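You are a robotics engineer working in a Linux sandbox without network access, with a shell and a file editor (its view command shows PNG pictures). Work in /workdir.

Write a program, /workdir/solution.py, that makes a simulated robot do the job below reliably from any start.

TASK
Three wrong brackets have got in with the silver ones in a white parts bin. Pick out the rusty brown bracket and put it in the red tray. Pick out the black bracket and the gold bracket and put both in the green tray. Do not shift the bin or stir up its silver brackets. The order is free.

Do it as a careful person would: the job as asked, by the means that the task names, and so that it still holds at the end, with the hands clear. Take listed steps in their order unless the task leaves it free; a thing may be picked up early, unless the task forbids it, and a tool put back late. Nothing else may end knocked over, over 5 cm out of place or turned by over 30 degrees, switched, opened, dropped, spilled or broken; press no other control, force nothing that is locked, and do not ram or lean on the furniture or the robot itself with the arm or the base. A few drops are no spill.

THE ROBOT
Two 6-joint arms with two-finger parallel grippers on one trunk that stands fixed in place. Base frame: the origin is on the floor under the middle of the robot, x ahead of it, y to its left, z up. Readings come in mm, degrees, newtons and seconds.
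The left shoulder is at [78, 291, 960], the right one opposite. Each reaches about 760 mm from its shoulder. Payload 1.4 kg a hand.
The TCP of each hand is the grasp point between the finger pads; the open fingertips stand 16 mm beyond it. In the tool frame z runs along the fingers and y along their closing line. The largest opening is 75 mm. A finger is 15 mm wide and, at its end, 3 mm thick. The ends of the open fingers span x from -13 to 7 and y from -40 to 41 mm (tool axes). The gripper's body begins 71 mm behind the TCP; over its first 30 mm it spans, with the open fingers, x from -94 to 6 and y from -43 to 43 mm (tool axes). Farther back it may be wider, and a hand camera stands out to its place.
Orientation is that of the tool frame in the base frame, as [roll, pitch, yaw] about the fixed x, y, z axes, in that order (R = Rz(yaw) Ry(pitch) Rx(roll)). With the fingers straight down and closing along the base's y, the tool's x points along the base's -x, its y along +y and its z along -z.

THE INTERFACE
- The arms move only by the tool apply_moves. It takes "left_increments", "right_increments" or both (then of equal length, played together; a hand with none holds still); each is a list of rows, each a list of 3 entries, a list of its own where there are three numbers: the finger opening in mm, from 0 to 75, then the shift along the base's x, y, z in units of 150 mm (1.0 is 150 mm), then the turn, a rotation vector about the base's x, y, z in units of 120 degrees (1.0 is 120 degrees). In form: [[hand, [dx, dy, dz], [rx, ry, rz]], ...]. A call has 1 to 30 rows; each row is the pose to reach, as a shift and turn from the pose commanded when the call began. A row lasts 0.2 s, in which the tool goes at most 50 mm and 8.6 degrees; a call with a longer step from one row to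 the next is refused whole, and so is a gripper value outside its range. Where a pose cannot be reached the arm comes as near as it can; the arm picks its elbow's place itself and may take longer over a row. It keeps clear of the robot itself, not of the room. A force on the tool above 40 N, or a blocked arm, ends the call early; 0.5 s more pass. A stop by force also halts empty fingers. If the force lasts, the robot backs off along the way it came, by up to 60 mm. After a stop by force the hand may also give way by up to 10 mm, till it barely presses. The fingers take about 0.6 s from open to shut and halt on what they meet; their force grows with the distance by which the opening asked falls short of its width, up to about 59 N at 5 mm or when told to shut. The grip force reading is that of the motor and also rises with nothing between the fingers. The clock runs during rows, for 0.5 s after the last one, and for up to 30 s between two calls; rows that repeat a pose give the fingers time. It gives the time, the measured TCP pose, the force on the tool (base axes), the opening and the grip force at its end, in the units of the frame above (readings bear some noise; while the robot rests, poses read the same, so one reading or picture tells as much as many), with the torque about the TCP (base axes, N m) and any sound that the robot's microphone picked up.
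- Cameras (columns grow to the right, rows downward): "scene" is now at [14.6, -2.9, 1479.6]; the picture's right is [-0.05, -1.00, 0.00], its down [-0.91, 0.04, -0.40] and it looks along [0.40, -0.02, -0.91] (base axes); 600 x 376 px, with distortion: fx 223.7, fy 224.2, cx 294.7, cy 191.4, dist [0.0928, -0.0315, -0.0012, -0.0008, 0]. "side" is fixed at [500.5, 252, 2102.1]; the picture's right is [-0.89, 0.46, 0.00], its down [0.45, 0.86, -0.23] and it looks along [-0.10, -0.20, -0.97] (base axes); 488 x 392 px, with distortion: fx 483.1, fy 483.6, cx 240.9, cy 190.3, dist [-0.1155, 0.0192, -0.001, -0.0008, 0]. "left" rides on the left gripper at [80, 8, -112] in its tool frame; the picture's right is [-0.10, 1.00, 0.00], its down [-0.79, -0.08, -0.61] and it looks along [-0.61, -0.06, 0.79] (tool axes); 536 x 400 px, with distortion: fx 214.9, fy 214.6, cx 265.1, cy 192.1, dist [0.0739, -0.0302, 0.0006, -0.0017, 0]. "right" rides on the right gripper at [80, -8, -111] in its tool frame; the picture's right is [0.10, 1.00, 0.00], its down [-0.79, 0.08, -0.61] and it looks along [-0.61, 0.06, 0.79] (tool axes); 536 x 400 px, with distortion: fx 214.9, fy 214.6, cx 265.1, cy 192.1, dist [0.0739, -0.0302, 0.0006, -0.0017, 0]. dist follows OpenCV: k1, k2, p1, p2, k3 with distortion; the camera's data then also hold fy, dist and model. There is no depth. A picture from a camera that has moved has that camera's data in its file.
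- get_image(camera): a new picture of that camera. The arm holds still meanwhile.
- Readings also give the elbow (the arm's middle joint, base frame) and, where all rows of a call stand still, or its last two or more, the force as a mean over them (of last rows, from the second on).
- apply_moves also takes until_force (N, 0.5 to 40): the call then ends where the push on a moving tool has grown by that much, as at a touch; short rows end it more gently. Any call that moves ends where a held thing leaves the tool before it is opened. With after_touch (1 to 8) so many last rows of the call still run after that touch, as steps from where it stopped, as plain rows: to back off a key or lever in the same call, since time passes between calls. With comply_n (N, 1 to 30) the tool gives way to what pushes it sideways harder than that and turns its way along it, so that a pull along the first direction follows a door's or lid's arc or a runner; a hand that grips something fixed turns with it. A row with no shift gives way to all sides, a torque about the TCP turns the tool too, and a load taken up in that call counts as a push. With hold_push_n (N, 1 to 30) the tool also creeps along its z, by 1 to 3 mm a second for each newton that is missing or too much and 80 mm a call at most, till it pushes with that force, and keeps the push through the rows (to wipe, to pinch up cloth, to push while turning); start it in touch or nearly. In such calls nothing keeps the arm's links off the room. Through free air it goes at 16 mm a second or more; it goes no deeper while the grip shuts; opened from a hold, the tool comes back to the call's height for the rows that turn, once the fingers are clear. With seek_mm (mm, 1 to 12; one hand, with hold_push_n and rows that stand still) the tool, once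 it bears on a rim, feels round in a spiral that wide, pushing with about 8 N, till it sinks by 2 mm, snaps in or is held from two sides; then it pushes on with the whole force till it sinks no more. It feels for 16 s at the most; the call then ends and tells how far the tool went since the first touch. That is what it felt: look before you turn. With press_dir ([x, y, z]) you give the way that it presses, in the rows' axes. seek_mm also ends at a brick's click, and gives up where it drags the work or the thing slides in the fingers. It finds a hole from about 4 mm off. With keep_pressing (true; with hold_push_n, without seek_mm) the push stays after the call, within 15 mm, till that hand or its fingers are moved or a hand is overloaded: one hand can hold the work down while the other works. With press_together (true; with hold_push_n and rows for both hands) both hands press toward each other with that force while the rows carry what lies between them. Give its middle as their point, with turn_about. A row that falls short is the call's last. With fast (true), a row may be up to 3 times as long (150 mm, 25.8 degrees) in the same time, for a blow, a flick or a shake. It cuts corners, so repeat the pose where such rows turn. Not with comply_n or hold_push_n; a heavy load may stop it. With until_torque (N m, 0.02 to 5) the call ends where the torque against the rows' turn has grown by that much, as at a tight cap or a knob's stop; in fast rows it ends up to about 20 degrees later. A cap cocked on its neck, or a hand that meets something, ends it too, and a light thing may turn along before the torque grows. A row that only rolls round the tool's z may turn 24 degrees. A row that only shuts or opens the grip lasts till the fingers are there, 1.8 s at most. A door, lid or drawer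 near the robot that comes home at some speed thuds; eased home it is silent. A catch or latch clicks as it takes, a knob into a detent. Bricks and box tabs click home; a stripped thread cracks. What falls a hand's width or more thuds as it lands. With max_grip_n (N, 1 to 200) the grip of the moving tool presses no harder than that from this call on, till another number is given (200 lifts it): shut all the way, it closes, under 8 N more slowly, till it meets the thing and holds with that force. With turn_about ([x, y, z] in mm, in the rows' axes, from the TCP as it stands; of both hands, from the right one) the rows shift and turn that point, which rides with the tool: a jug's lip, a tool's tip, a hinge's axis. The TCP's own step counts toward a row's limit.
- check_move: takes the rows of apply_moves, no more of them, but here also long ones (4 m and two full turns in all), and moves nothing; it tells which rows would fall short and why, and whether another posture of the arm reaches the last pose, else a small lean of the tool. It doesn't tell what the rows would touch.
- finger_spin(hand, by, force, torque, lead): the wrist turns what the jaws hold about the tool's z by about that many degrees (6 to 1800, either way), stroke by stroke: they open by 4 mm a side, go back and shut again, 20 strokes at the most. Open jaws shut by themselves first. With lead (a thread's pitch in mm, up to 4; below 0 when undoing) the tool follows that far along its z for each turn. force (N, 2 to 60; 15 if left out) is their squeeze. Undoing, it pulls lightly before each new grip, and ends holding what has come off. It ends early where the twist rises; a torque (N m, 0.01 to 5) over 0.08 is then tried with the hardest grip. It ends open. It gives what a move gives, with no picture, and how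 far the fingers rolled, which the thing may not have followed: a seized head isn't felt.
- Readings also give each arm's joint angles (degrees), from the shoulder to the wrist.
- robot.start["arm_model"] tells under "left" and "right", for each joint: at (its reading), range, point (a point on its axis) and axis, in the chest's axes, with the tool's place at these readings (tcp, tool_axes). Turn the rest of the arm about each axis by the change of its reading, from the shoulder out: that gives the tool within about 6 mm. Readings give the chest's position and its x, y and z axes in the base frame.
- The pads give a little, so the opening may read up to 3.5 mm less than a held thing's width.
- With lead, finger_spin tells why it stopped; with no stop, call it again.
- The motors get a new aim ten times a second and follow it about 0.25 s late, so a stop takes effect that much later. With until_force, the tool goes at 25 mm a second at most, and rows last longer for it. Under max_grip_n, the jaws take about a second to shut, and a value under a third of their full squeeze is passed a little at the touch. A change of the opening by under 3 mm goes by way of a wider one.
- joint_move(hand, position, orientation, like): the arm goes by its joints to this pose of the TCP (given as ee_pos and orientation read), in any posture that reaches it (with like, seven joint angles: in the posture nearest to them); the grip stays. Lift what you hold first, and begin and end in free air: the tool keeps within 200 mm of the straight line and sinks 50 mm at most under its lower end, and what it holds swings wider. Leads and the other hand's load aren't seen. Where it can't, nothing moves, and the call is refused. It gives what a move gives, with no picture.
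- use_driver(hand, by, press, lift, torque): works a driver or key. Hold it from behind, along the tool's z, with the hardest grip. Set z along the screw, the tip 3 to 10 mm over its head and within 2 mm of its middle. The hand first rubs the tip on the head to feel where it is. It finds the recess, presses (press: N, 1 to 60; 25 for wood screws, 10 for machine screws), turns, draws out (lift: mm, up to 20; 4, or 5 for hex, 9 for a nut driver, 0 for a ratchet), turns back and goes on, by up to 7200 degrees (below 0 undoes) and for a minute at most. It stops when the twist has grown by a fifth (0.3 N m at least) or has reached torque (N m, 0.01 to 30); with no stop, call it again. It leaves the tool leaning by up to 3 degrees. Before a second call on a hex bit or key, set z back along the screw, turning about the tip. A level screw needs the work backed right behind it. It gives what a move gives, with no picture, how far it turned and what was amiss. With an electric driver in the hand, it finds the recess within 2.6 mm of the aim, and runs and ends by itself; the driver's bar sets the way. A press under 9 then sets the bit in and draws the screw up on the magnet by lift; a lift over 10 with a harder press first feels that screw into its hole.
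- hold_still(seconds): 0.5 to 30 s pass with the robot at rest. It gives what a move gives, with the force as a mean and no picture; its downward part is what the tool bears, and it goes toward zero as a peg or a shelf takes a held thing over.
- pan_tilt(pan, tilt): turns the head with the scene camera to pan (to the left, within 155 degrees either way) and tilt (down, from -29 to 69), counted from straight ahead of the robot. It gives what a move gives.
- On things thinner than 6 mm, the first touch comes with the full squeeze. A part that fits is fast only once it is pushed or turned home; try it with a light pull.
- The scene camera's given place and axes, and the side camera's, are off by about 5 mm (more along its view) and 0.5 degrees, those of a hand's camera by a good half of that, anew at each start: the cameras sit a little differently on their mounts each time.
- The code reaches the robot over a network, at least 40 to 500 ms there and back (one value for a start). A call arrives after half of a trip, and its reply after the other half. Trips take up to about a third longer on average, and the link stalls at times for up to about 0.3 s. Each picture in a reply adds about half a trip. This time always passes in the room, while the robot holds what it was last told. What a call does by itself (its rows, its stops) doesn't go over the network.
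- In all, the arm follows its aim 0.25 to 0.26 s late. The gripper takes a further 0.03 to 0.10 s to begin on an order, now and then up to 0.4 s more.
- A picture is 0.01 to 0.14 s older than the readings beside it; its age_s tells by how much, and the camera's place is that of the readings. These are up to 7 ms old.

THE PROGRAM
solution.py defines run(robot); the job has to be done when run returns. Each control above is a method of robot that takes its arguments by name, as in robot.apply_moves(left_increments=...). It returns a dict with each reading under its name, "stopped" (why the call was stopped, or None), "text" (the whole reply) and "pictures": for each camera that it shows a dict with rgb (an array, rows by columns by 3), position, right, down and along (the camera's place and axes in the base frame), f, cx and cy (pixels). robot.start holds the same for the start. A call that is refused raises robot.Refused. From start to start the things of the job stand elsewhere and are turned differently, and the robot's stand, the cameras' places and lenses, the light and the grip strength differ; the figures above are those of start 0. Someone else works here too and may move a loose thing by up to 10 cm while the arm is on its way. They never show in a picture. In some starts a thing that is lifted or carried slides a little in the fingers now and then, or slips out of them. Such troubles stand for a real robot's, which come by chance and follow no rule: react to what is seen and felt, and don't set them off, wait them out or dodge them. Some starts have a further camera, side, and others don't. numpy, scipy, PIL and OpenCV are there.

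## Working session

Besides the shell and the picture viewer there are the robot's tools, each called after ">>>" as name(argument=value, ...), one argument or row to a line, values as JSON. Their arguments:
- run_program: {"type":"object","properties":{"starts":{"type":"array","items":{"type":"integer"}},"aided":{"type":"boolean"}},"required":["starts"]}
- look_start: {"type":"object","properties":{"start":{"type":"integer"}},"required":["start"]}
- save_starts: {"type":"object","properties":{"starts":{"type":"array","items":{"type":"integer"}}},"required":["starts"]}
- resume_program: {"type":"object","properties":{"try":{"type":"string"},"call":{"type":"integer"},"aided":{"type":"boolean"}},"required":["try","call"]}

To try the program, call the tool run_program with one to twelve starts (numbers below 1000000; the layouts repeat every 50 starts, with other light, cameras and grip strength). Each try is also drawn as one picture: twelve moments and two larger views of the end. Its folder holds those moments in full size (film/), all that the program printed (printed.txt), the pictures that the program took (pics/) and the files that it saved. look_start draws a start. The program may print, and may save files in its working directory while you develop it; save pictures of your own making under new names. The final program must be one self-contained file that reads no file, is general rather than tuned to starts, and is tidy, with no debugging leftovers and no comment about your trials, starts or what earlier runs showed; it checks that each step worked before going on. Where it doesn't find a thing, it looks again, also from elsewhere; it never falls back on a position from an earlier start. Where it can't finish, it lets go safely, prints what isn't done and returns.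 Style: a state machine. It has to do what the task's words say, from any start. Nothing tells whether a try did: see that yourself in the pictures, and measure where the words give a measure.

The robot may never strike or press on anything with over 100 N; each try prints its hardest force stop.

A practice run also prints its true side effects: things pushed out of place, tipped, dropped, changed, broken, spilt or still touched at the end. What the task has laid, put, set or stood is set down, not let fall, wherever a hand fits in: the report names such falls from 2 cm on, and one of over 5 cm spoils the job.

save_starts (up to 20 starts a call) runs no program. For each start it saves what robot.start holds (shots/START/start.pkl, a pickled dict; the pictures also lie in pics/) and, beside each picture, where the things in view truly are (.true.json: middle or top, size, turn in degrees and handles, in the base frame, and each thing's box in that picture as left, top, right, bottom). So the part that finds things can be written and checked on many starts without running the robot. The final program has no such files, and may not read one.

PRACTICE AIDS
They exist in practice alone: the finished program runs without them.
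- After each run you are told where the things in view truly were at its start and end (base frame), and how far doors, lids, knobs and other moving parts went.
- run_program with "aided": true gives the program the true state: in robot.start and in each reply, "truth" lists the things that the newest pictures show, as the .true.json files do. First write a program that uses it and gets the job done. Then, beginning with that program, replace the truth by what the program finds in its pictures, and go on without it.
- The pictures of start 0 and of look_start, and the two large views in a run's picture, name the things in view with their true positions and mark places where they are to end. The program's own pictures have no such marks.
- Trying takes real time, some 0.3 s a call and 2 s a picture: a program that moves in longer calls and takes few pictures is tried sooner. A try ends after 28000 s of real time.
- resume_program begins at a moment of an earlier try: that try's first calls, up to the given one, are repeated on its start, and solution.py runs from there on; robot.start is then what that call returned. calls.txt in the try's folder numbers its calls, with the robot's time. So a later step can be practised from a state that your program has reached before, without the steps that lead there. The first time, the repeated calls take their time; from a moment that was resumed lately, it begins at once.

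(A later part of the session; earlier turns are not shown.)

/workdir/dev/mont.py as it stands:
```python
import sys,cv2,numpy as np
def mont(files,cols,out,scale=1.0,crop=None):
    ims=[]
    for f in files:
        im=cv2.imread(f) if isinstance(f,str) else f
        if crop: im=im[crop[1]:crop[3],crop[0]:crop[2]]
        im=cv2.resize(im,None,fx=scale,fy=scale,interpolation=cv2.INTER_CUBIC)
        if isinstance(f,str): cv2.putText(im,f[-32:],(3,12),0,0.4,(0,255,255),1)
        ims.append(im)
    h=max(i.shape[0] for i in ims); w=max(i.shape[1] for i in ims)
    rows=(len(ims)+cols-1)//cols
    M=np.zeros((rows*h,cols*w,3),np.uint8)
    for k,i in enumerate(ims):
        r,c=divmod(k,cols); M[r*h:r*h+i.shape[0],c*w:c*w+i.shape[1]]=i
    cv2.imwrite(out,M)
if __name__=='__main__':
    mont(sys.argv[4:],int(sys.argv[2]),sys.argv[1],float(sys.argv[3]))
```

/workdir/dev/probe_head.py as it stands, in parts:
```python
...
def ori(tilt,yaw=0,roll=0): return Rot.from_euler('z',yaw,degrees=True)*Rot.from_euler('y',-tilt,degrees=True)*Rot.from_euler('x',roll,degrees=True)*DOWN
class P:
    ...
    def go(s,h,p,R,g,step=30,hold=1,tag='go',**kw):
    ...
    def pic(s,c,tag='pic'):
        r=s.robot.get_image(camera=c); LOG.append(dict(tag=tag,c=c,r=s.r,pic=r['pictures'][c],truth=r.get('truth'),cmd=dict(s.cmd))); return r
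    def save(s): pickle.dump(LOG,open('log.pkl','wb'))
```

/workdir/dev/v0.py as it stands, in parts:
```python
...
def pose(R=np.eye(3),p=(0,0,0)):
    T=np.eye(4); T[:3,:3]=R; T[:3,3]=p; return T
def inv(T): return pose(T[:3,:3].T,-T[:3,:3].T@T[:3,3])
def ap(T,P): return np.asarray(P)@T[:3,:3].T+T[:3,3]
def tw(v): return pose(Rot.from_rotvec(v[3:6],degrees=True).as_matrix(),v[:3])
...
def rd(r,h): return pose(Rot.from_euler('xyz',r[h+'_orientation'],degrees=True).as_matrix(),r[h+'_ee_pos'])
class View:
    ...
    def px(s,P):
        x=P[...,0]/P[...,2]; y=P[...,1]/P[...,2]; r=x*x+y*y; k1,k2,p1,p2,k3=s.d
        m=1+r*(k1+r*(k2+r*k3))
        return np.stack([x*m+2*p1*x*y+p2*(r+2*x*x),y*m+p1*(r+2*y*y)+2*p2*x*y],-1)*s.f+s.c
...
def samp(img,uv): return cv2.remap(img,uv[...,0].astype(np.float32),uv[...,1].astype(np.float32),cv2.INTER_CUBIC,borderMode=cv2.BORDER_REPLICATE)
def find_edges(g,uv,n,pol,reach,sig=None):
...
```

View /workdir/view/a.png

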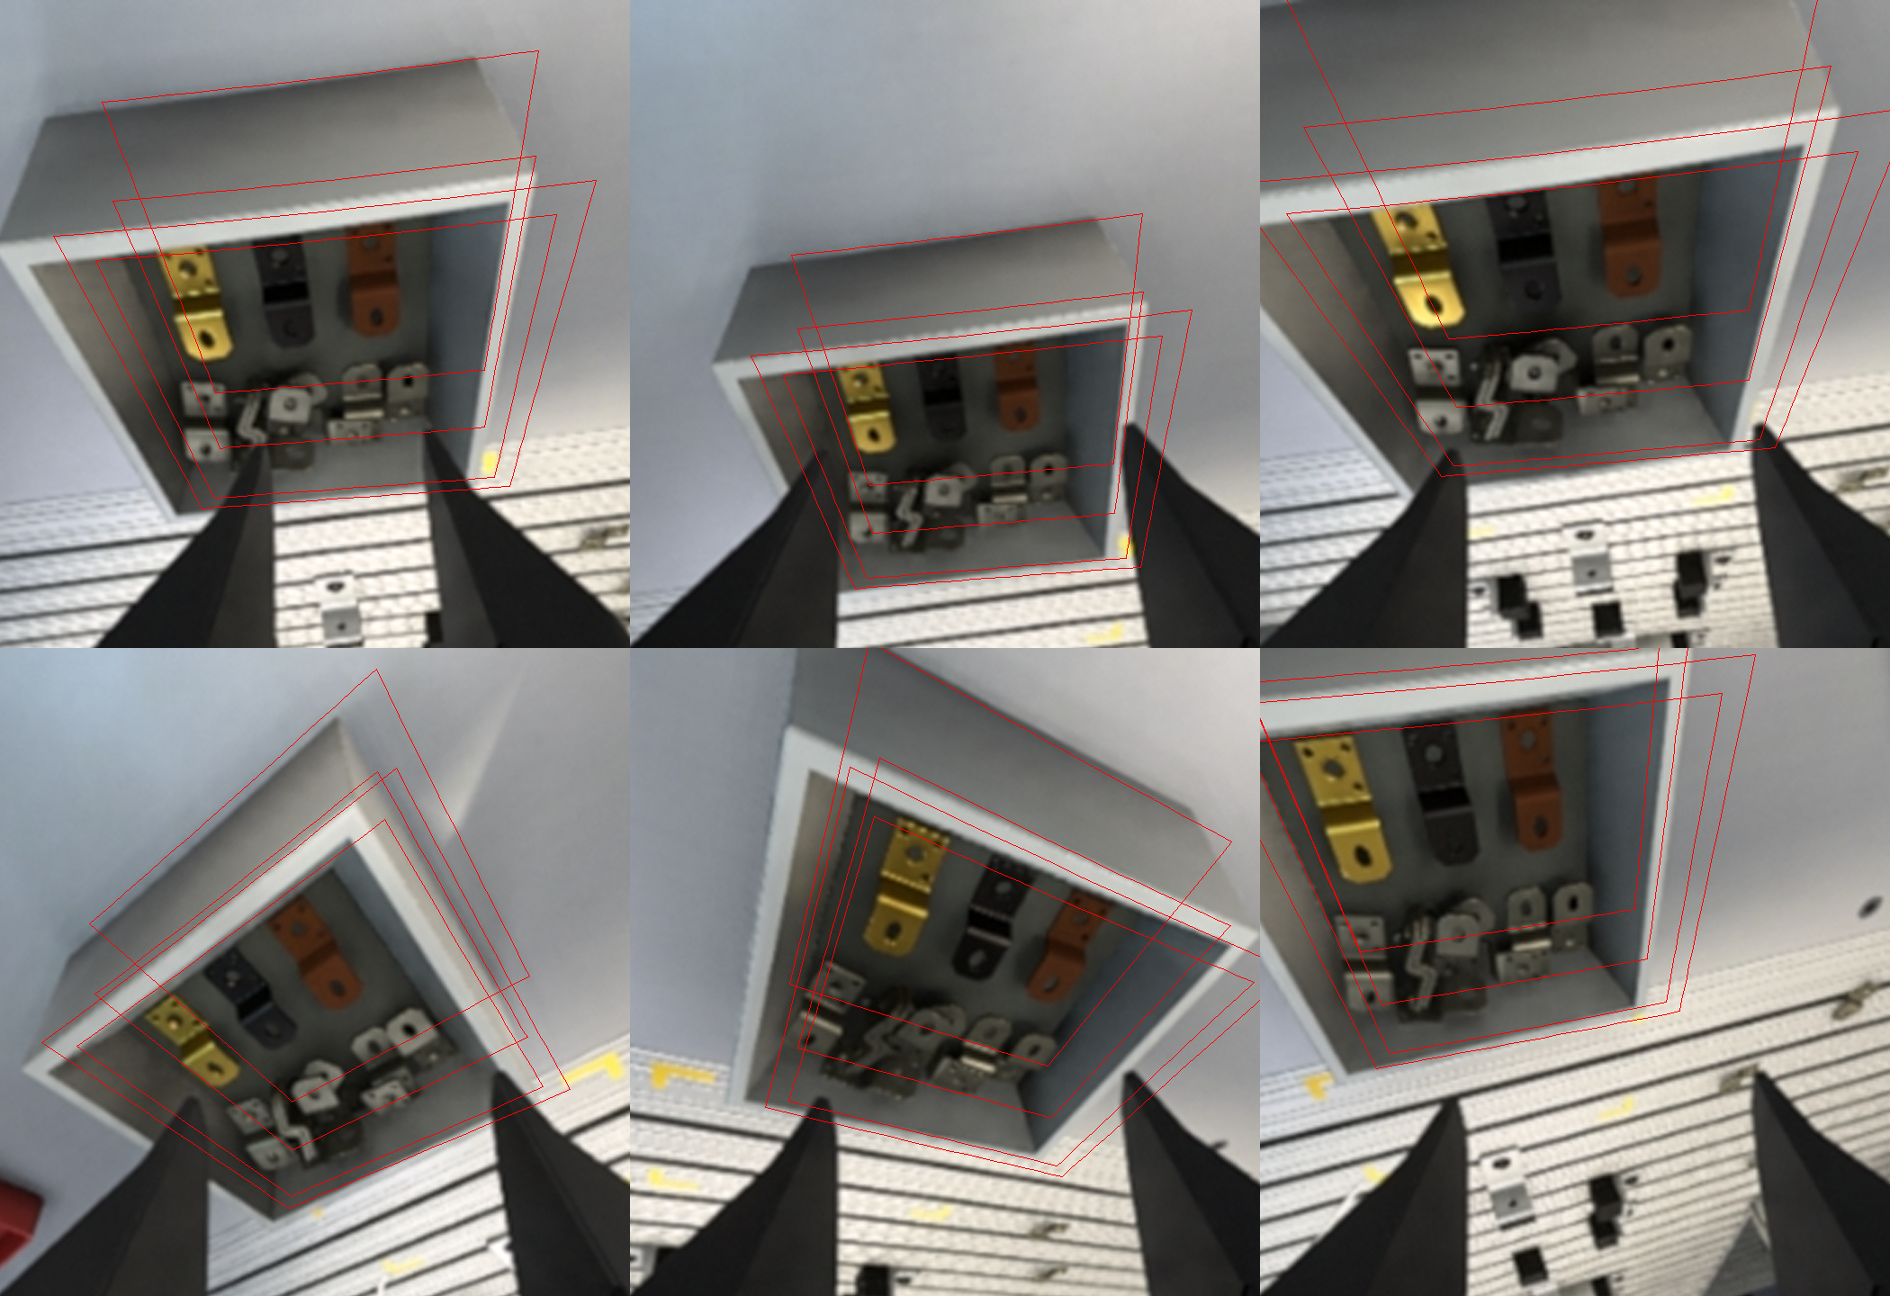

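```bash
cd /workdir; cat > dev/an3.py <<'E'
import sys; sys.path.insert(0,'/workdir/dev')
from v0 import *
from mont import mont
np.set_printoptions(precision=2,suppress=True,linewidth=200,floatmode='fixed')
L=pickle.load(open('runs/005_start0/log.pkl','rb'))
E=[e for e in L if 'pic' in e]
B=pose(p=[450,20,846])
def rect(a,b,z): return np.array([[-a,-b,z],[a,-b,z],[a,b,z],[-a,b,z],[-a,-b,z]])
def model(d,n=24):
    # returns pts, tangent, pol(+1: brighter on the left of the direction seen from above), id
    a,b,ai,bi,ab,bb,hb,af,bf,hf=d
    P=[];D=[];S=[];I=[]
    for k,(r,pol) in enumerate(((rect(a,b,0),0),(rect(ai,bi,0),-1),(rect(ab,bb,-hb),0),(rect(af,bf,-hf),-1))):
        for i in range(4):
            t=np.linspace(.06,.94,n)[:,None]; P.append(r[i]+t*(r[i+1]-r[i])); D.append(np.tile((r[i+1]-r[i])/np.linalg.norm(r[i+1]-r[i]),(n,1))); S+= [pol]*n; I+=[k*4+i]*n
    r0,r1=rect(a,b,0),rect(ab,bb,-hb)
    for i in range(4):
        t=np.linspace(.1,.9,n//2)[:,None]; P.append(r0[i]+t*(r1[i]-r0[i])); D.append(np.tile([0,0,-1.],(n//2,1))); S+=[0]*(n//2); I+=[16+i]*(n//2)
    r0,r1=rect(ai,bi,0),rect(af,bf,-hf)
    return np.concatenate(P),np.concatenate(D),np.array(S),np.array(I)
def visible(P,I,c,d):
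    a,b,ai,bi=d[:4]
    face=np.array([c[1]<-b-12,c[0]>a+12,c[1]>b+12,c[0]<-a-12])
    vis=I<8
    for i in range(4):
        vis|=(I==8+i)&face[i]; vis|=(I==16+i)&(face[i]|face[i-1])
    t=(-P[:,2]/(c[2]-P[:,2]))[:,None]; X=P+t*(c-P)
    vis|=(I>=12)&(I<16)&(np.abs(X[:,0])<ai-3)&(np.abs(X[:,1])<bi-3)&(P[:,0]<0)
    return vis
def proj(v,T,P,D):
    uv=v.px(ap(T,P)); t=v.px(ap(T,P+D*.5))-uv; t/=np.linalg.norm(t,axis=1)[:,None]
    return uv,np.c_[t[:,1],-t[:,0]]
def ok(v,uv):
    i=np.clip(uv.round().astype(int),0,[535,399])
    return (uv>4).all(1)&(uv<[531,395]).all(1)&~v.mask[i[:,1],i[:,0]]
def fit(v,T,d,reaches=(6,4,2,2)):
    P,D,S,I=model(d)
    for reach in reaches:
        uv,n=proj(v,T,P,D); m=visible(P,I,inv(T)[:3,3],d)&ok(v,uv)
        off,st=find_edges(v.g,uv[m],n[m],S[m],reach)
        good=st>4; idx=np.where(m)[0][good]; tgt=uv[idx]+off[good,None]*n[idx]; w=np.minimum(st[good]/20,1)
        f=lambda x: w*((v.px(ap(T@tw(x),P[idx]))-tgt)*n[idx]).sum(1)
        s=least_squares(f,np.zeros(6),loss='cauchy',f_scale=reach/6); T=T@tw(s.x)
    return T,(idx,tgt,n[idx],w),s.fun/w
d=np.array([60,63.5,53.5,57,60,63.5,66,53.5,57,26])
E=E[:-6]; Ts=[]
for e in E:
    v=View(e['pic']); e['v']=v
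    dark=(cv2.GaussianBlur(v.g,(0,0),1)<50).astype(np.uint8); dark[:150]=0
    nlab,lab=cv2.connectedComponents(cv2.morphologyEx(dark,cv2.MORPH_OPEN,np.ones((3,3))))
    g=e['r']['left_grip_width']; s=(75-g)*0.72
    mk=np.zeros((400,536),np.uint8)
    cv2.fillPoly(mk,[np.array([[208+s,163],[221+s,163],[221+s,300],[110+s,270]],np.int32),np.array([[318-s,153],[332-s,153],[440-s,240],[330-s,300]],np.int32)],1); mk[250:]=1
    v.mask=mk>0
    T=inv(v.T)@pose(p=[2,-13,0])@B
    P,D,S,I=model(d,8); m=(I>=4)&(I<8)
    gb=cv2.GaussianBlur(np.log(v.g+10),(0,0),2); best=(-1e9,)
    for dx in range(-15,16,3):
      for dy in range(-15,16,3):
        for dz in (-8,0,8):
            Tt=T@pose(p=[dx,dy,dz]); uv,n=proj(v,Tt,P[m],D[m])
            sc=(ok(v,uv)*np.clip(-(samp(gb,(uv+n)[None])-samp(gb,(uv-n)[None]))[0],-.1,.2)).sum()
            if sc>best[0]: best=(sc,Tt)
    Ts.append(fit(v,best[1],d)[0])
for it in range(4):
    obs=[]
    for k,e in enumerate(E):
        Ts[k],o,res=fit(e['v'],Ts[k],d,(3,2)); obs.append(o)
    use=list(range(0,len(E)-7,4))+list(range(len(E)-7,len(E)))
    def f(x):
        dd=np.r_[60,x[:9]]; P=model(dd)[0]
        return np.concatenate([obs[k][3]*((E[k]['v'].px(ap(Ts[k]@tw(x[9+6*j:15+6*j]),P[obs[k][0]]))-obs[k][1])*obs[k][2]).sum(1) for j,k in enumerate(use)]+[0.05*(x[:9]-d[1:])])
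    s=least_squares(f,np.r_[d[1:],np.zeros(6*len(use))],loss='cauchy',f_scale=.3,max_nfev=15); d=np.r_[60,s.x[:9]]; print(d)
ims=[]
for k,e in enumerate(E):
    v=e['v']; T,o,res=fit(v,Ts[k],d,(2,2))
    H=rd(e['r'],'left'); Ht=B@inv(T)@inv(v.T)@H
    print(e['cmd']['left'][0],e['r']['left_joint angles'],'err',Ht[:3,3]-H[:3,3],Rot.from_matrix(Ht[:3,:3]@H[:3,:3].T).as_rotvec(degrees=True),len(res),np.median(np.abs(res)).round(2))
    if k in (0,len(E)-7,len(E)-6,len(E)-4,len(E)-3,len(E)-2):
        im=cv2.resize(v.rgb[...,::-1],None,fx=3,fy=3,interpolation=cv2.INTER_CUBIC)
        P=model(d)[0]
        for u in v.px(ap(T,P[o[0]])): cv2.circle(im,tuple(((u+.5)*3-.5).round().astype(int)),2,(0,0,255),-1)
        for u in o[1]: cv2.circle(im,tuple(((u+.5)*3-.5).round().astype(int)),1,(0,255,0),-1)
        ims.append(im[0:720,380:1080])
mont(ims,3,'view/a.png',0.9)
E
time python3 dev/an3.py
```

```text
[60.00 63.08 54.19 58.01 59.63 62.82 66.14 53.50 57.00 26.00]
[60.00 63.06 54.25 58.03 59.59 62.81 66.17 53.50 57.00 26.00]
[60.00 63.04 54.25 58.03 59.58 62.80 66.15 53.50 57.00 26.00]
[60.00 63.05 54.25 58.03 59.58 62.81 66.17 53.50 57.00 26.00]
[426.00  20.00 900.00] [38.5, 35.7, 0.0, 74.4, 53.4, 102.0, 36.8] err [ 3.58  8.56 -1.50] [3.89 1.72 0.29] 200 0.11
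[435.00  20.00 900.00] [38.1, 37.7, 0.0, 71.4, 54.4, 102.0, 36.6] err [ 1.90  6.47 -1.73] [3.84 1.68 0.05] 209 0.09
[444.00  20.00 900.00] [37.4, 39.4, 0.0, 68.6, 55.4, 102.0, 36.0] err [ 1.71  6.37 -1.71] [3.84 1.64 0.08] 197 0.12
[435.00  20.00 900.00] [37.8, 39.3, 0.0, 70.8, 54.9, 102.0, 36.1] err [ 2.98  8.54 -2.11] [3.86 1.80 0.22] 199 0.12
[426.00  20.00 900.00] [38.5, 37.7, 0.0, 73.2, 54.2, 102.1, 36.7] err [ 3.26  8.82 -2.53] [3.82 1.81 0.21] 198 0.11
[417.00  20.00 900.00] [39.2, 36.0, 0.0, 76.0, 53.2, 102.2, 37.4] err [ 3.56  8.60 -2.19] [3.93 1.79 0.23] 190 0.11
[408.00  20.00 900.00] [39.9, 34.3, 0.0, 78.6, 52.5, 102.4, 38.2] err [ 3.80  8.73 -2.14] [4.08 1.78 0.29] 183 0.15
[417.00  20.00 900.00] [39.6, 34.4, 0.0, 76.8, 52.6, 102.4, 38.0] err [ 2.56  7.17 -1.82] [3.80 1.69 0.00] 197 0.15
[426.00  20.00 900.00] [38.7, 36.1, 0.0, 74.2, 53.4, 102.4, 37.3] err [ 2.03  6.58 -1.74] [3.89 1.66 0.05] 204 0.11
[426.00  29.00 900.00] [37.9, 36.0, 0.0, 75.7, 53.0, 102.4, 36.4] err [ 1.91  6.89 -2.10] [3.84 1.79 0.01] 196 0.11
[426.00  38.00 900.00] [36.9, 34.9, 0.0, 77.8, 52.0, 102.2, 35.5] err [ 1.68  6.70 -2.11] [ 3.68  1.83 -0.05] 191 0.11
[426.00  29.00 900.00] [37.5, 35.0, 0.0, 76.6, 52.4, 102.2, 35.8] err [ 3.32  8.32 -1.71] [3.85 1.70 0.23] 196 0.12
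[426.00  20.00 900.00] [38.4, 36.1, 0.0, 74.2, 53.4, 102.3, 36.6] err [ 3.50  8.80 -1.79] [3.80 1.67 0.27] 201 0.13
[426.00  11.00 900.00] [39.3, 37.5, 0.0, 71.9, 54.5, 102.3, 37.6] err [ 3.76  8.89 -1.75] [3.89 1.64 0.27] 202 0.1
[426.00   2.00 900.00] [40.2, 39.1, 0.0, 69.1, 56.0, 102.4, 38.5] err [ 3.83  8.99 -1.79] [3.89 1.61 0.24] 199 0.09
[426.00  11.00 900.00] [39.8, 39.0, 0.0, 70.9, 55.3, 102.4, 38.2] err [ 2.27  6.59 -2.83] [ 3.99  1.76 -0.00] 195 0.11
[426.00  20.00 900.00] [38.9, 37.7, 0.0, 73.2, 54.2, 102.4, 37.4] err [ 2.05  6.95 -2.40] [3.93 1.78 0.00] 196 0.11
[426.00  20.00 909.00] [38.9, 37.3, 0.0, 72.4, 55.5, 102.4, 37.4] err [ 2.07  6.64 -2.31] [3.92 1.72 0.01] 200 0.09
[426.00  20.00 918.00] [38.8, 37.3, 0.0, 70.7, 57.4, 102.4, 37.3] err [ 2.10  6.63 -2.32] [3.94 1.73 0.01] 202 0.1
[426.00  20.00 909.00] [38.8, 37.3, 0.0, 71.3, 56.2, 102.4, 37.3] err [ 1.80  6.53 -2.07] [4.01 1.68 0.05] 205 0.11
[426.00  20.00 900.00] [38.8, 37.4, 0.0, 73.1, 54.3, 102.4, 37.4] err [ 2.26  6.94 -2.01] [3.87 1.77 0.01] 197 0.11
[426.00  20.00 891.00] [38.8, 37.4, 0.0, 74.7, 52.3, 102.4, 37.4] err [-1.28  9.86  3.04] [3.88 0.99 0.11] 158 0.27
[426.00  20.00 882.00] [38.8, 37.5, 0.0, 76.3, 50.5, 102.4, 37.4] err [ 2.02  7.26 -2.01] [3.82 1.76 0.01] 189 0.13
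[426.00  20.00 891.00] [38.8, 37.4, 0.0, 75.7, 51.7, 102.4, 37.3] err [ 2.44  7.10 -2.22] [3.87 1.76 0.02] 190 0.13
[426.00  20.00 900.00] [38.8, 37.3, 0.0, 73.9, 53.6, 102.4, 37.3] err [ 2.43  7.42 -2.25] [3.87 1.79 0.05] 194 0.13
[400.00  20.00 900.00] [38.6, 39.2, 0.0, 68.2, 64.0, 96.5, 37.6] err [ 3.09  6.71 -0.06] [ 3.95  1.51 -0.16] 187 0.1
[440.00  20.00 900.00] [39.7, 32.8, 0.0, 82.9, 41.4, 108.4, 36.1] err [ 2.94  9.32 -4.20] [3.79 1.75 0.41] 190 0.16
[470.00  20.00 920.00] [38.8, 32.7, 0.0, 79.0, 40.0, 110.5, 33.5] err [-1.28 10.93 -5.58] [0.86 1.55 0.08] 135 0.23
[430.00  40.00 900.00] [35.3, 36.7, 0.0, 72.9, 54.8, 91.5, 5.3] err [ 1.31  7.17 -1.32] [ 3.17  1.56 -0.21] 237 0.13
[430.00   0.00 900.00] [40.6, 45.4, 0.0, 57.8, 69.5, 108.5, 69.3] err [ 4.81  9.30 -0.83] [ 3.78  1.51 -0.05] 211 0.14
[440.00  20.00 940.00] [42.4, 48.6, 0.0, 45.0, 77.9, 117.6, 44.2] err [ 3.95  8.14 -0.63] [3.76 1.44 0.09] 190 0.15
[440.00  20.00 940.00] [34.1, 27.2, 0.0, 83.1, 41.6, 91.0, 30.7] err [ 0.91  6.76 -5.58] [3.51 1.75 0.21] 201 0.15
real	0m26.208s
user	0m28.840s
sys	0m0.458s
```

View /workdir/view/a.png

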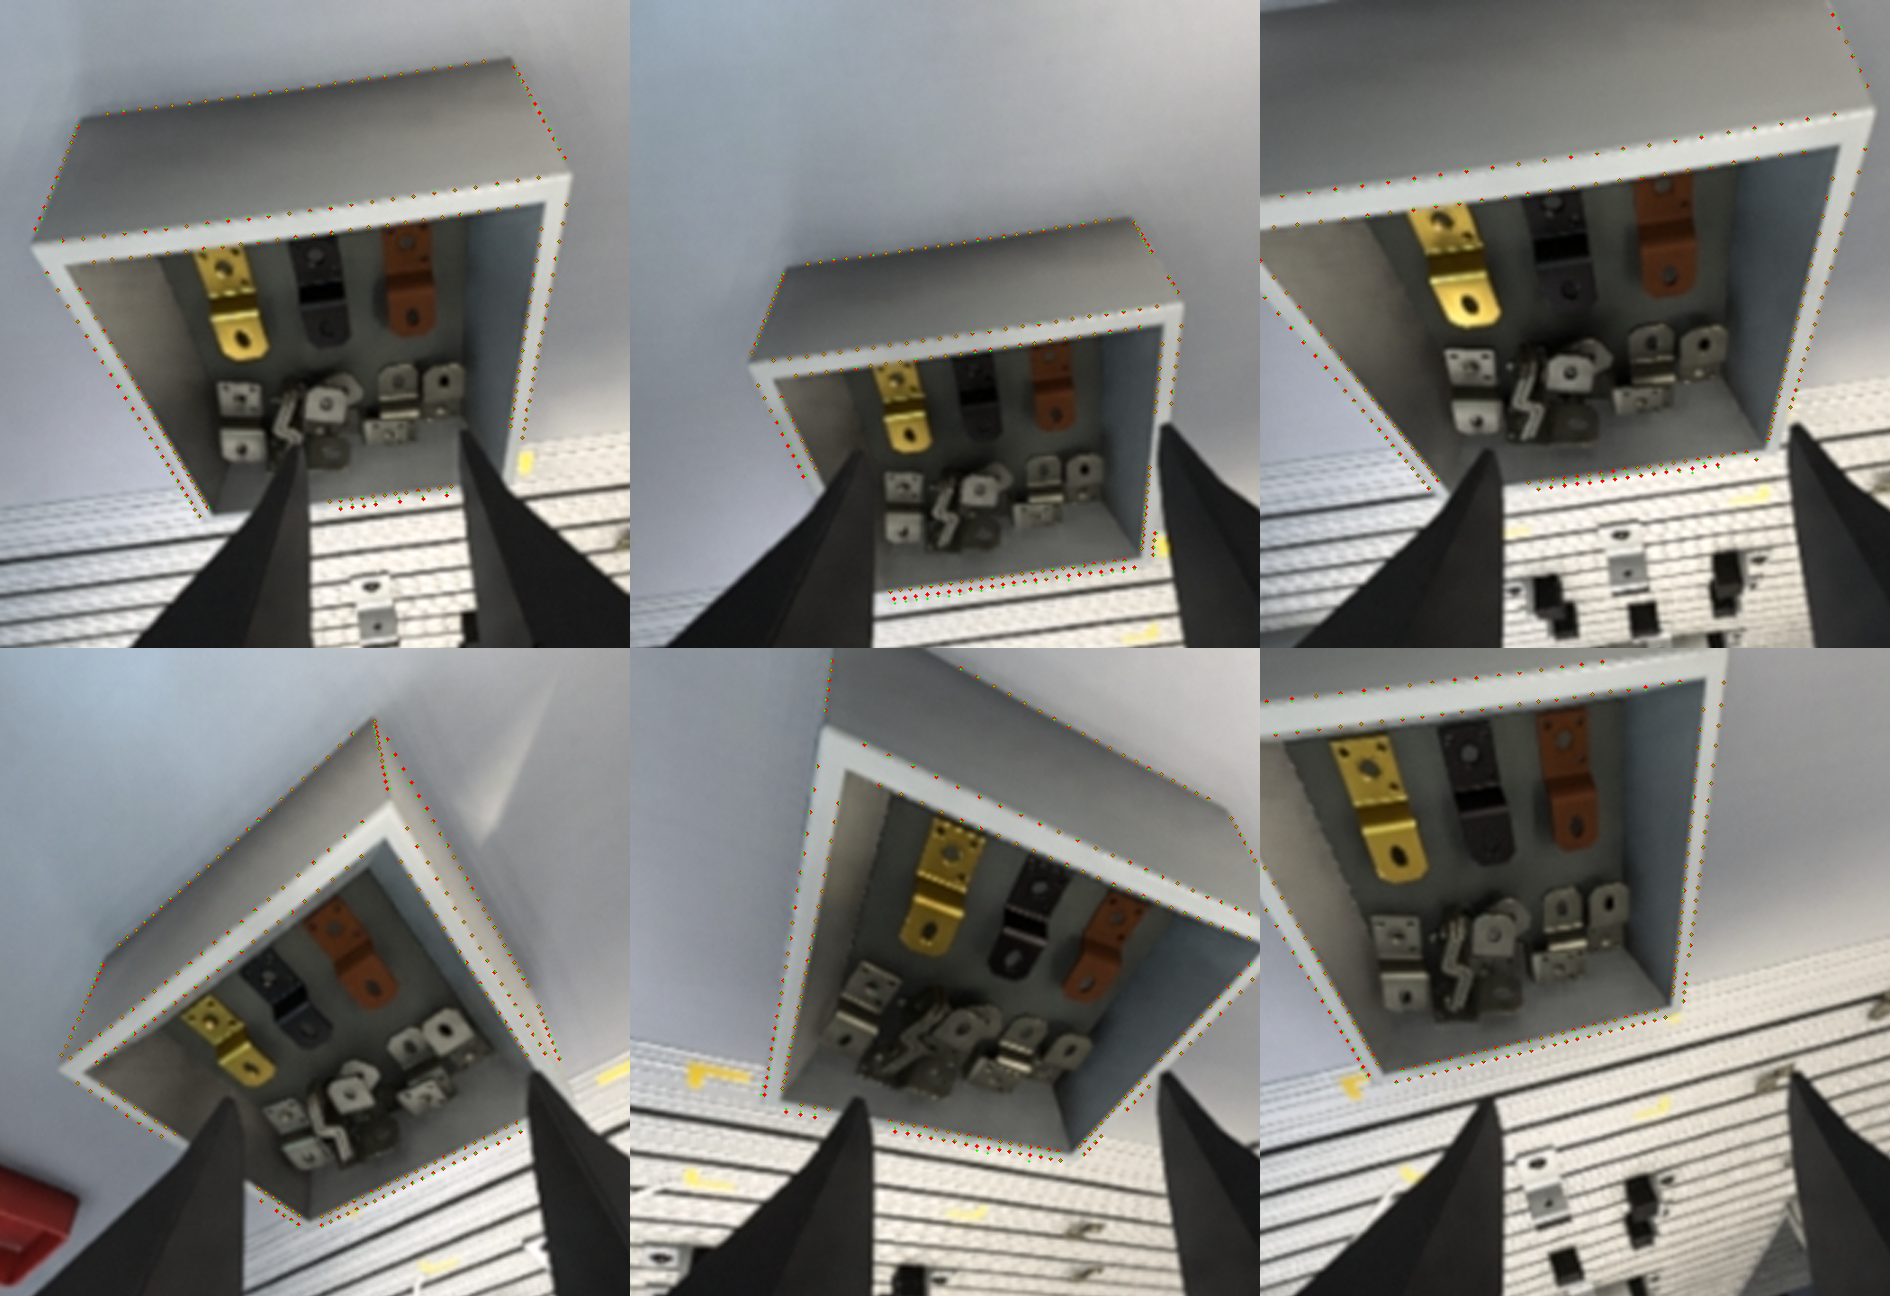

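```bash
cd /workdir; cat dev/probe_head.py > solution.py; cat >> solution.py <<'E'
def run(robot):
    s=P(robot)
    s.go('right',[330,-250,980],ori(10,30),75)
    s.go('left',[340,250,930],ori(10,0),75)
    s.go('left',[380,180,830],ori(10,45),0,hold=3)
    s.go('right',[390,-30,900],ori(25,75),75)
    s.pic('right'); s.pic('left')
    s.go('left',[400,120,900],ori(10,0),0,hold=3)
    s.pic('right'); s.pic('left')
    s.go('left',[400,70,900],ori(10,0),0,hold=3)
    s.go('right',[390,-10,935],ori(40,80),75)
    s.pic('right'); s.pic('left')
    s.go('left',[390,60,880],ori(10,-10),0,hold=3)
    s.pic('right'); s.pic('left'); s.pic('scene')
    s.go('right',[400,-200,940],ori(10,0),75)
    s.go('left',[340,250,930],ori(10,0),75)
    for p,R in (([428,-223,880],ori(10)),([428,-223,850],ori(20)),([428,-223,860],ori(10,40)),([428,-223,860],ori(15,-50)),([450,-223,870],ori(0,0))):
        s.go('right',p,R,20); s.pic('right')
    for p,R in (([391,257,880],ori(0)),([391,257,850],ori(20)),([391,257,860],ori(10,40)),([391,257,860],ori(15,-50)),([420,257,860],ori(0,0))):
        s.go('left',p,R,20); s.pic('left')
    for g in (75,50,25,0):
        s.go('right',[370,-100,830],ori(0),g,hold=3); s.pic('right')
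    for g in (75,50,25,0):
        s.go('left',[370,160,830],ori(0),g,hold=3); s.pic('left')
    s.save()
E
sed -i 's/\[380,180,830\]/[380,180,880]/; s/\[370,-100,830\]/[370,-110,880]/; s/\[370,160,830\]/[370,160,880]/' solution.py
```

```text
(no output)
```

>>> run_program(
  starts=[0],
  aided=true,
)

```text
start 0: the program ran to its end; ended at 64 s after 55 calls; force stops 0; side effects: none; picture: runs/006_start0/film.png
truly, at the start (base frame, mm): black bracket middle [426.0, 20.0, 824.0], turned 0.0 degrees; pass tray middle [391.0, 257.0, 794.0], turned 125.0 degrees; yellow zinc bracket middle [426.0, -7.0, 824.0], turned 0.0 degrees; rusty bracket middle [426.0, 47.0, 824.0], turned 0.0 degrees; reject tray middle [428.0, -223.0, 794.0], turned 8.0 degrees; steel bracket middle [474.0, -19.0, 826.0], turned -13.0 degrees; steel bracket middle [473.0, -2.0, 829.0], turned 153.0 degrees; steel bracket middle [472.0, 1.0, 829.0], turned 153.0 degrees; steel bracket middle [474.0, 57.0, 824.0], turned -179.0 degrees; white parts bin middle [450.0, 20.0, 813.0], turned -90.0 degrees; steel bracket middle [475.0, 12.0, 827.0], turned 165.0 degrees; steel bracket middle [478.0, 41.0, 824.0], turned 177.0 degrees; steel bracket middle [492.0, 3.0, 831.0], turned 85.0 degrees; steel bracket middle [485.0, 26.0, 826.0], turned -93.0 degrees; steel bracket middle [621.0, 274.0, 784.0], turned -26.0 degrees; steel bracket middle [621.0, 340.0, 783.0], turned 8.0 degrees
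truly, at the end (base frame, mm): black bracket middle [426.0, 20.0, 824.0], turned 0.0 degrees; pass tray middle [391.0, 257.0, 794.0], turned 125.0 degrees; yellow zinc bracket middle [426.0, -7.0, 824.0], turned 0.0 degrees; rusty bracket middle [426.0, 47.0, 824.0], turned 0.0 degrees; reject tray middle [428.0, -223.0, 794.0], turned 8.0 degrees; steel bracket middle [474.0, -19.0, 826.0], turned -13.0 degrees; steel bracket middle [477.0, -18.0, 824.0], turned -11.0 degrees; steel bracket middle [474.0, 57.0, 824.0], turned -179.0 degrees; steel bracket middle [473.0, -2.0, 829.0], turned 153.0 degrees; steel bracket middle [472.0, 1.0, 829.0], turned 153.0 degrees; steel bracket middle [467.0, 12.0, 824.0], turned 117.0 degrees; white parts bin middle [450.0, 20.0, 813.0], turned -90.0 degrees; steel bracket middle [475.0, 12.0, 827.0], turned 165.0 degrees; steel bracket middle [478.0, 41.0, 824.0], turned 177.0 degrees; steel bracket middle [492.0, 3.0, 831.0], turned 85.0 degrees; steel bracket middle [485.0, 26.0, 826.0], turned -93.0 degrees
one [340 250 930] [ 0.7 -0.3  0.4] [-0.   0.2  0.3] [3.1, -1.0, 0.4] 74.7 []
go left 6.8 None [380 180 880] [-1.6  0.5  1.5] [-0.2 -0.2 -0.2] [-3.4, 2.2, 0.3] 0.0 []
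go right 9.4 None [390 -30 900] [-0.6 -3.2  2.2] [-0.2  0.1 -0.4] [-3.9, -3.2, -0.6] 75.1 []
go left 12.5 None [400 120 900] [0.3 1.8 1.9] [-0.1 -0.5  0.5] [-2.7, 1.8, -1.1] 0.0 []
go left 14.4 None [400  70 900] [-1.3  0.9  2.1] [-0.5 -0.1 -0.2] [-3.4, 3.5, -1.7] 0.0 []
go right 15.8 None [390 -10 935] [ 0.6  0.5 -2.4] [-0.6  0.7  0. ] [3.7, 2.7, 1.1] 75.1 []
go left 17.1 None [390  60 880] [ 6.5  5.  14.6] [-0.5 -0.7  4.9] [-1.6, 0.7, 1.5] 0.0 ['left hand out of reach, approached as far as the arm can']
go right 21.3 None [ 400 -200  940] [-1.5  1.1  1.7] [ 0.3 -0.4  0.7] [-3.8, -1.1, -1.8] 75.1 []
go left 23.5 None [340 250 930] [6.5 4.7 7.8] [ 0.4 -0.2  4.4] [6.3, -2.0, 2.1] 75.0 []
go right 24.9 None [ 428 -223  880] [1.2 1.1 5.8] [-0.  -0.8 -0.1] [-0.9, 1.0, 1.3] 20.0 []
go right 26.2 None [ 428 -223  850] [ 0.7 -1.2 -1.5] [ 0.   0.6 -0.3] [4.8, 0.1, -0.9] 20.0 []
go right 28.6 None [ 428 -223  860] [-0.1 -2.1  2.4] [-0.3 -0.5 -0.8] [-3.5, -0.7, -0.3] 20.0 []
go right 32.7 None [ 428 -223  860] [ 0.1  0.9 -3.7] [0.1 0.6 0.4] [1.6, 0.6, -0.6] 20.0 []
go right 35.4 None [ 450 -223  870] [0.1 0.6 2.9] [-0.  -0.4 -0.3] [-7.8, -0.7, -1.5] 20.0 []
go left 37.0 None [391 257 880] [ 4.8  4.3 11.7] [ 0.8 -0.7  4.5] [-4.6, -0.6, -0.3] 20.5 []
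go left 38.7 None [391 257 850] [4.8 5.7 7. ] [-0.9  0.6  4.2] [2.5, 0.2, -0.3] 20.5 []
go left 41.1 None [391 257 860] [3.4 4.  9.8] [-0.2 -0.3  3.7] [-6.0, 1.0, -1.3] 20.5 []
go left 45.2 None [391 257 860] [5.5 6.  6.4] [-0.   0.3  4.7] [2.7, 0.5, -0.9] 20.5 []
go left 48.0 None [420 257 860] [ 3.   4.  11.1] [ 0.3 -0.4  3.9] [-4.8, 0.4, -0.4] 20.5 []
go right 50.4 None [ 370 -110  880] [-0.5 -0.5 -3.2] [-0.1  0.8  0.3] [2.7, 2.6, 0.3] 74.8 []
go right 52.1 None [ 370 -110  880] [-0.3 -0.6 -3.3] [-0.2  0.6  0.3] [5.0, 1.7, 0.6] 49.7 []
go right 54.3 None [ 370 -110  880] [-0.5 -1.7 -2.8] [-0.1  0.7  0.2] [1.7, 1.3, 0.2] 24.8 []
go right 56.0 None [ 370 -110  880] [-1.  -1.6 -2.7] [-0.2  0.7  0.3] [0.6, 0.8, -0.3] 0.2 []
go left 58.2 None [370 160 880] [5.4 4.6 5.5] [0.6 0.5 4.1] [5.3, -0.3, -0.6] 75.0 []
go left 59.9 None [370 160 880] [5.2 4.5 5.7] [0.9 0.4 4. ] [3.6, -1.0, -1.0] 49.8 []
go left 61.6 None [370 160 880] [4.4 4.7 6. ] [0.8 0.3 4.3] [4.6, -1.1, -0.8] 25.2 []
go left 63.4 None [370 160 880] [3.8 4.7 6.1] [0.8 0.4 4.3] [4.1, -1.4, 0.5] 0.0 []
```

```bash
cd /workdir; grep -a reach runs/006_start0/printed.txt; python3 -c "
import pickle
L=pickle.load(open('runs/006_start0/log.pkl','rb'))
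for e in L:
    for k,v in e['r'].items():
        if 'reach' in k and 'h' in e: print(k,v)
"; F=$(ls runs/006_start0/pics/*_right.png | tail -n +2 | head -4); python3 dev/mont.py view/a.png 2 1.8 $F;  F=$(ls runs/006_start0/pics/*_{right,left}.png | sort | tail -18); python3 dev/mont.py view/b.png 5 0.72 $F
```

```text
go left 17.1 None [390  60 880] [ 6.5  5.  14.6] [-0.5 -0.7  4.9] [-1.6, 0.7, 1.5] 0.0 ['left hand out of reach, approached as far as the arm can']
left hand out of reach, approached as far as the arm can row 2 (row 2: the arm would meet the other arm; short by 11.0 mm and 4.0 degrees)
```

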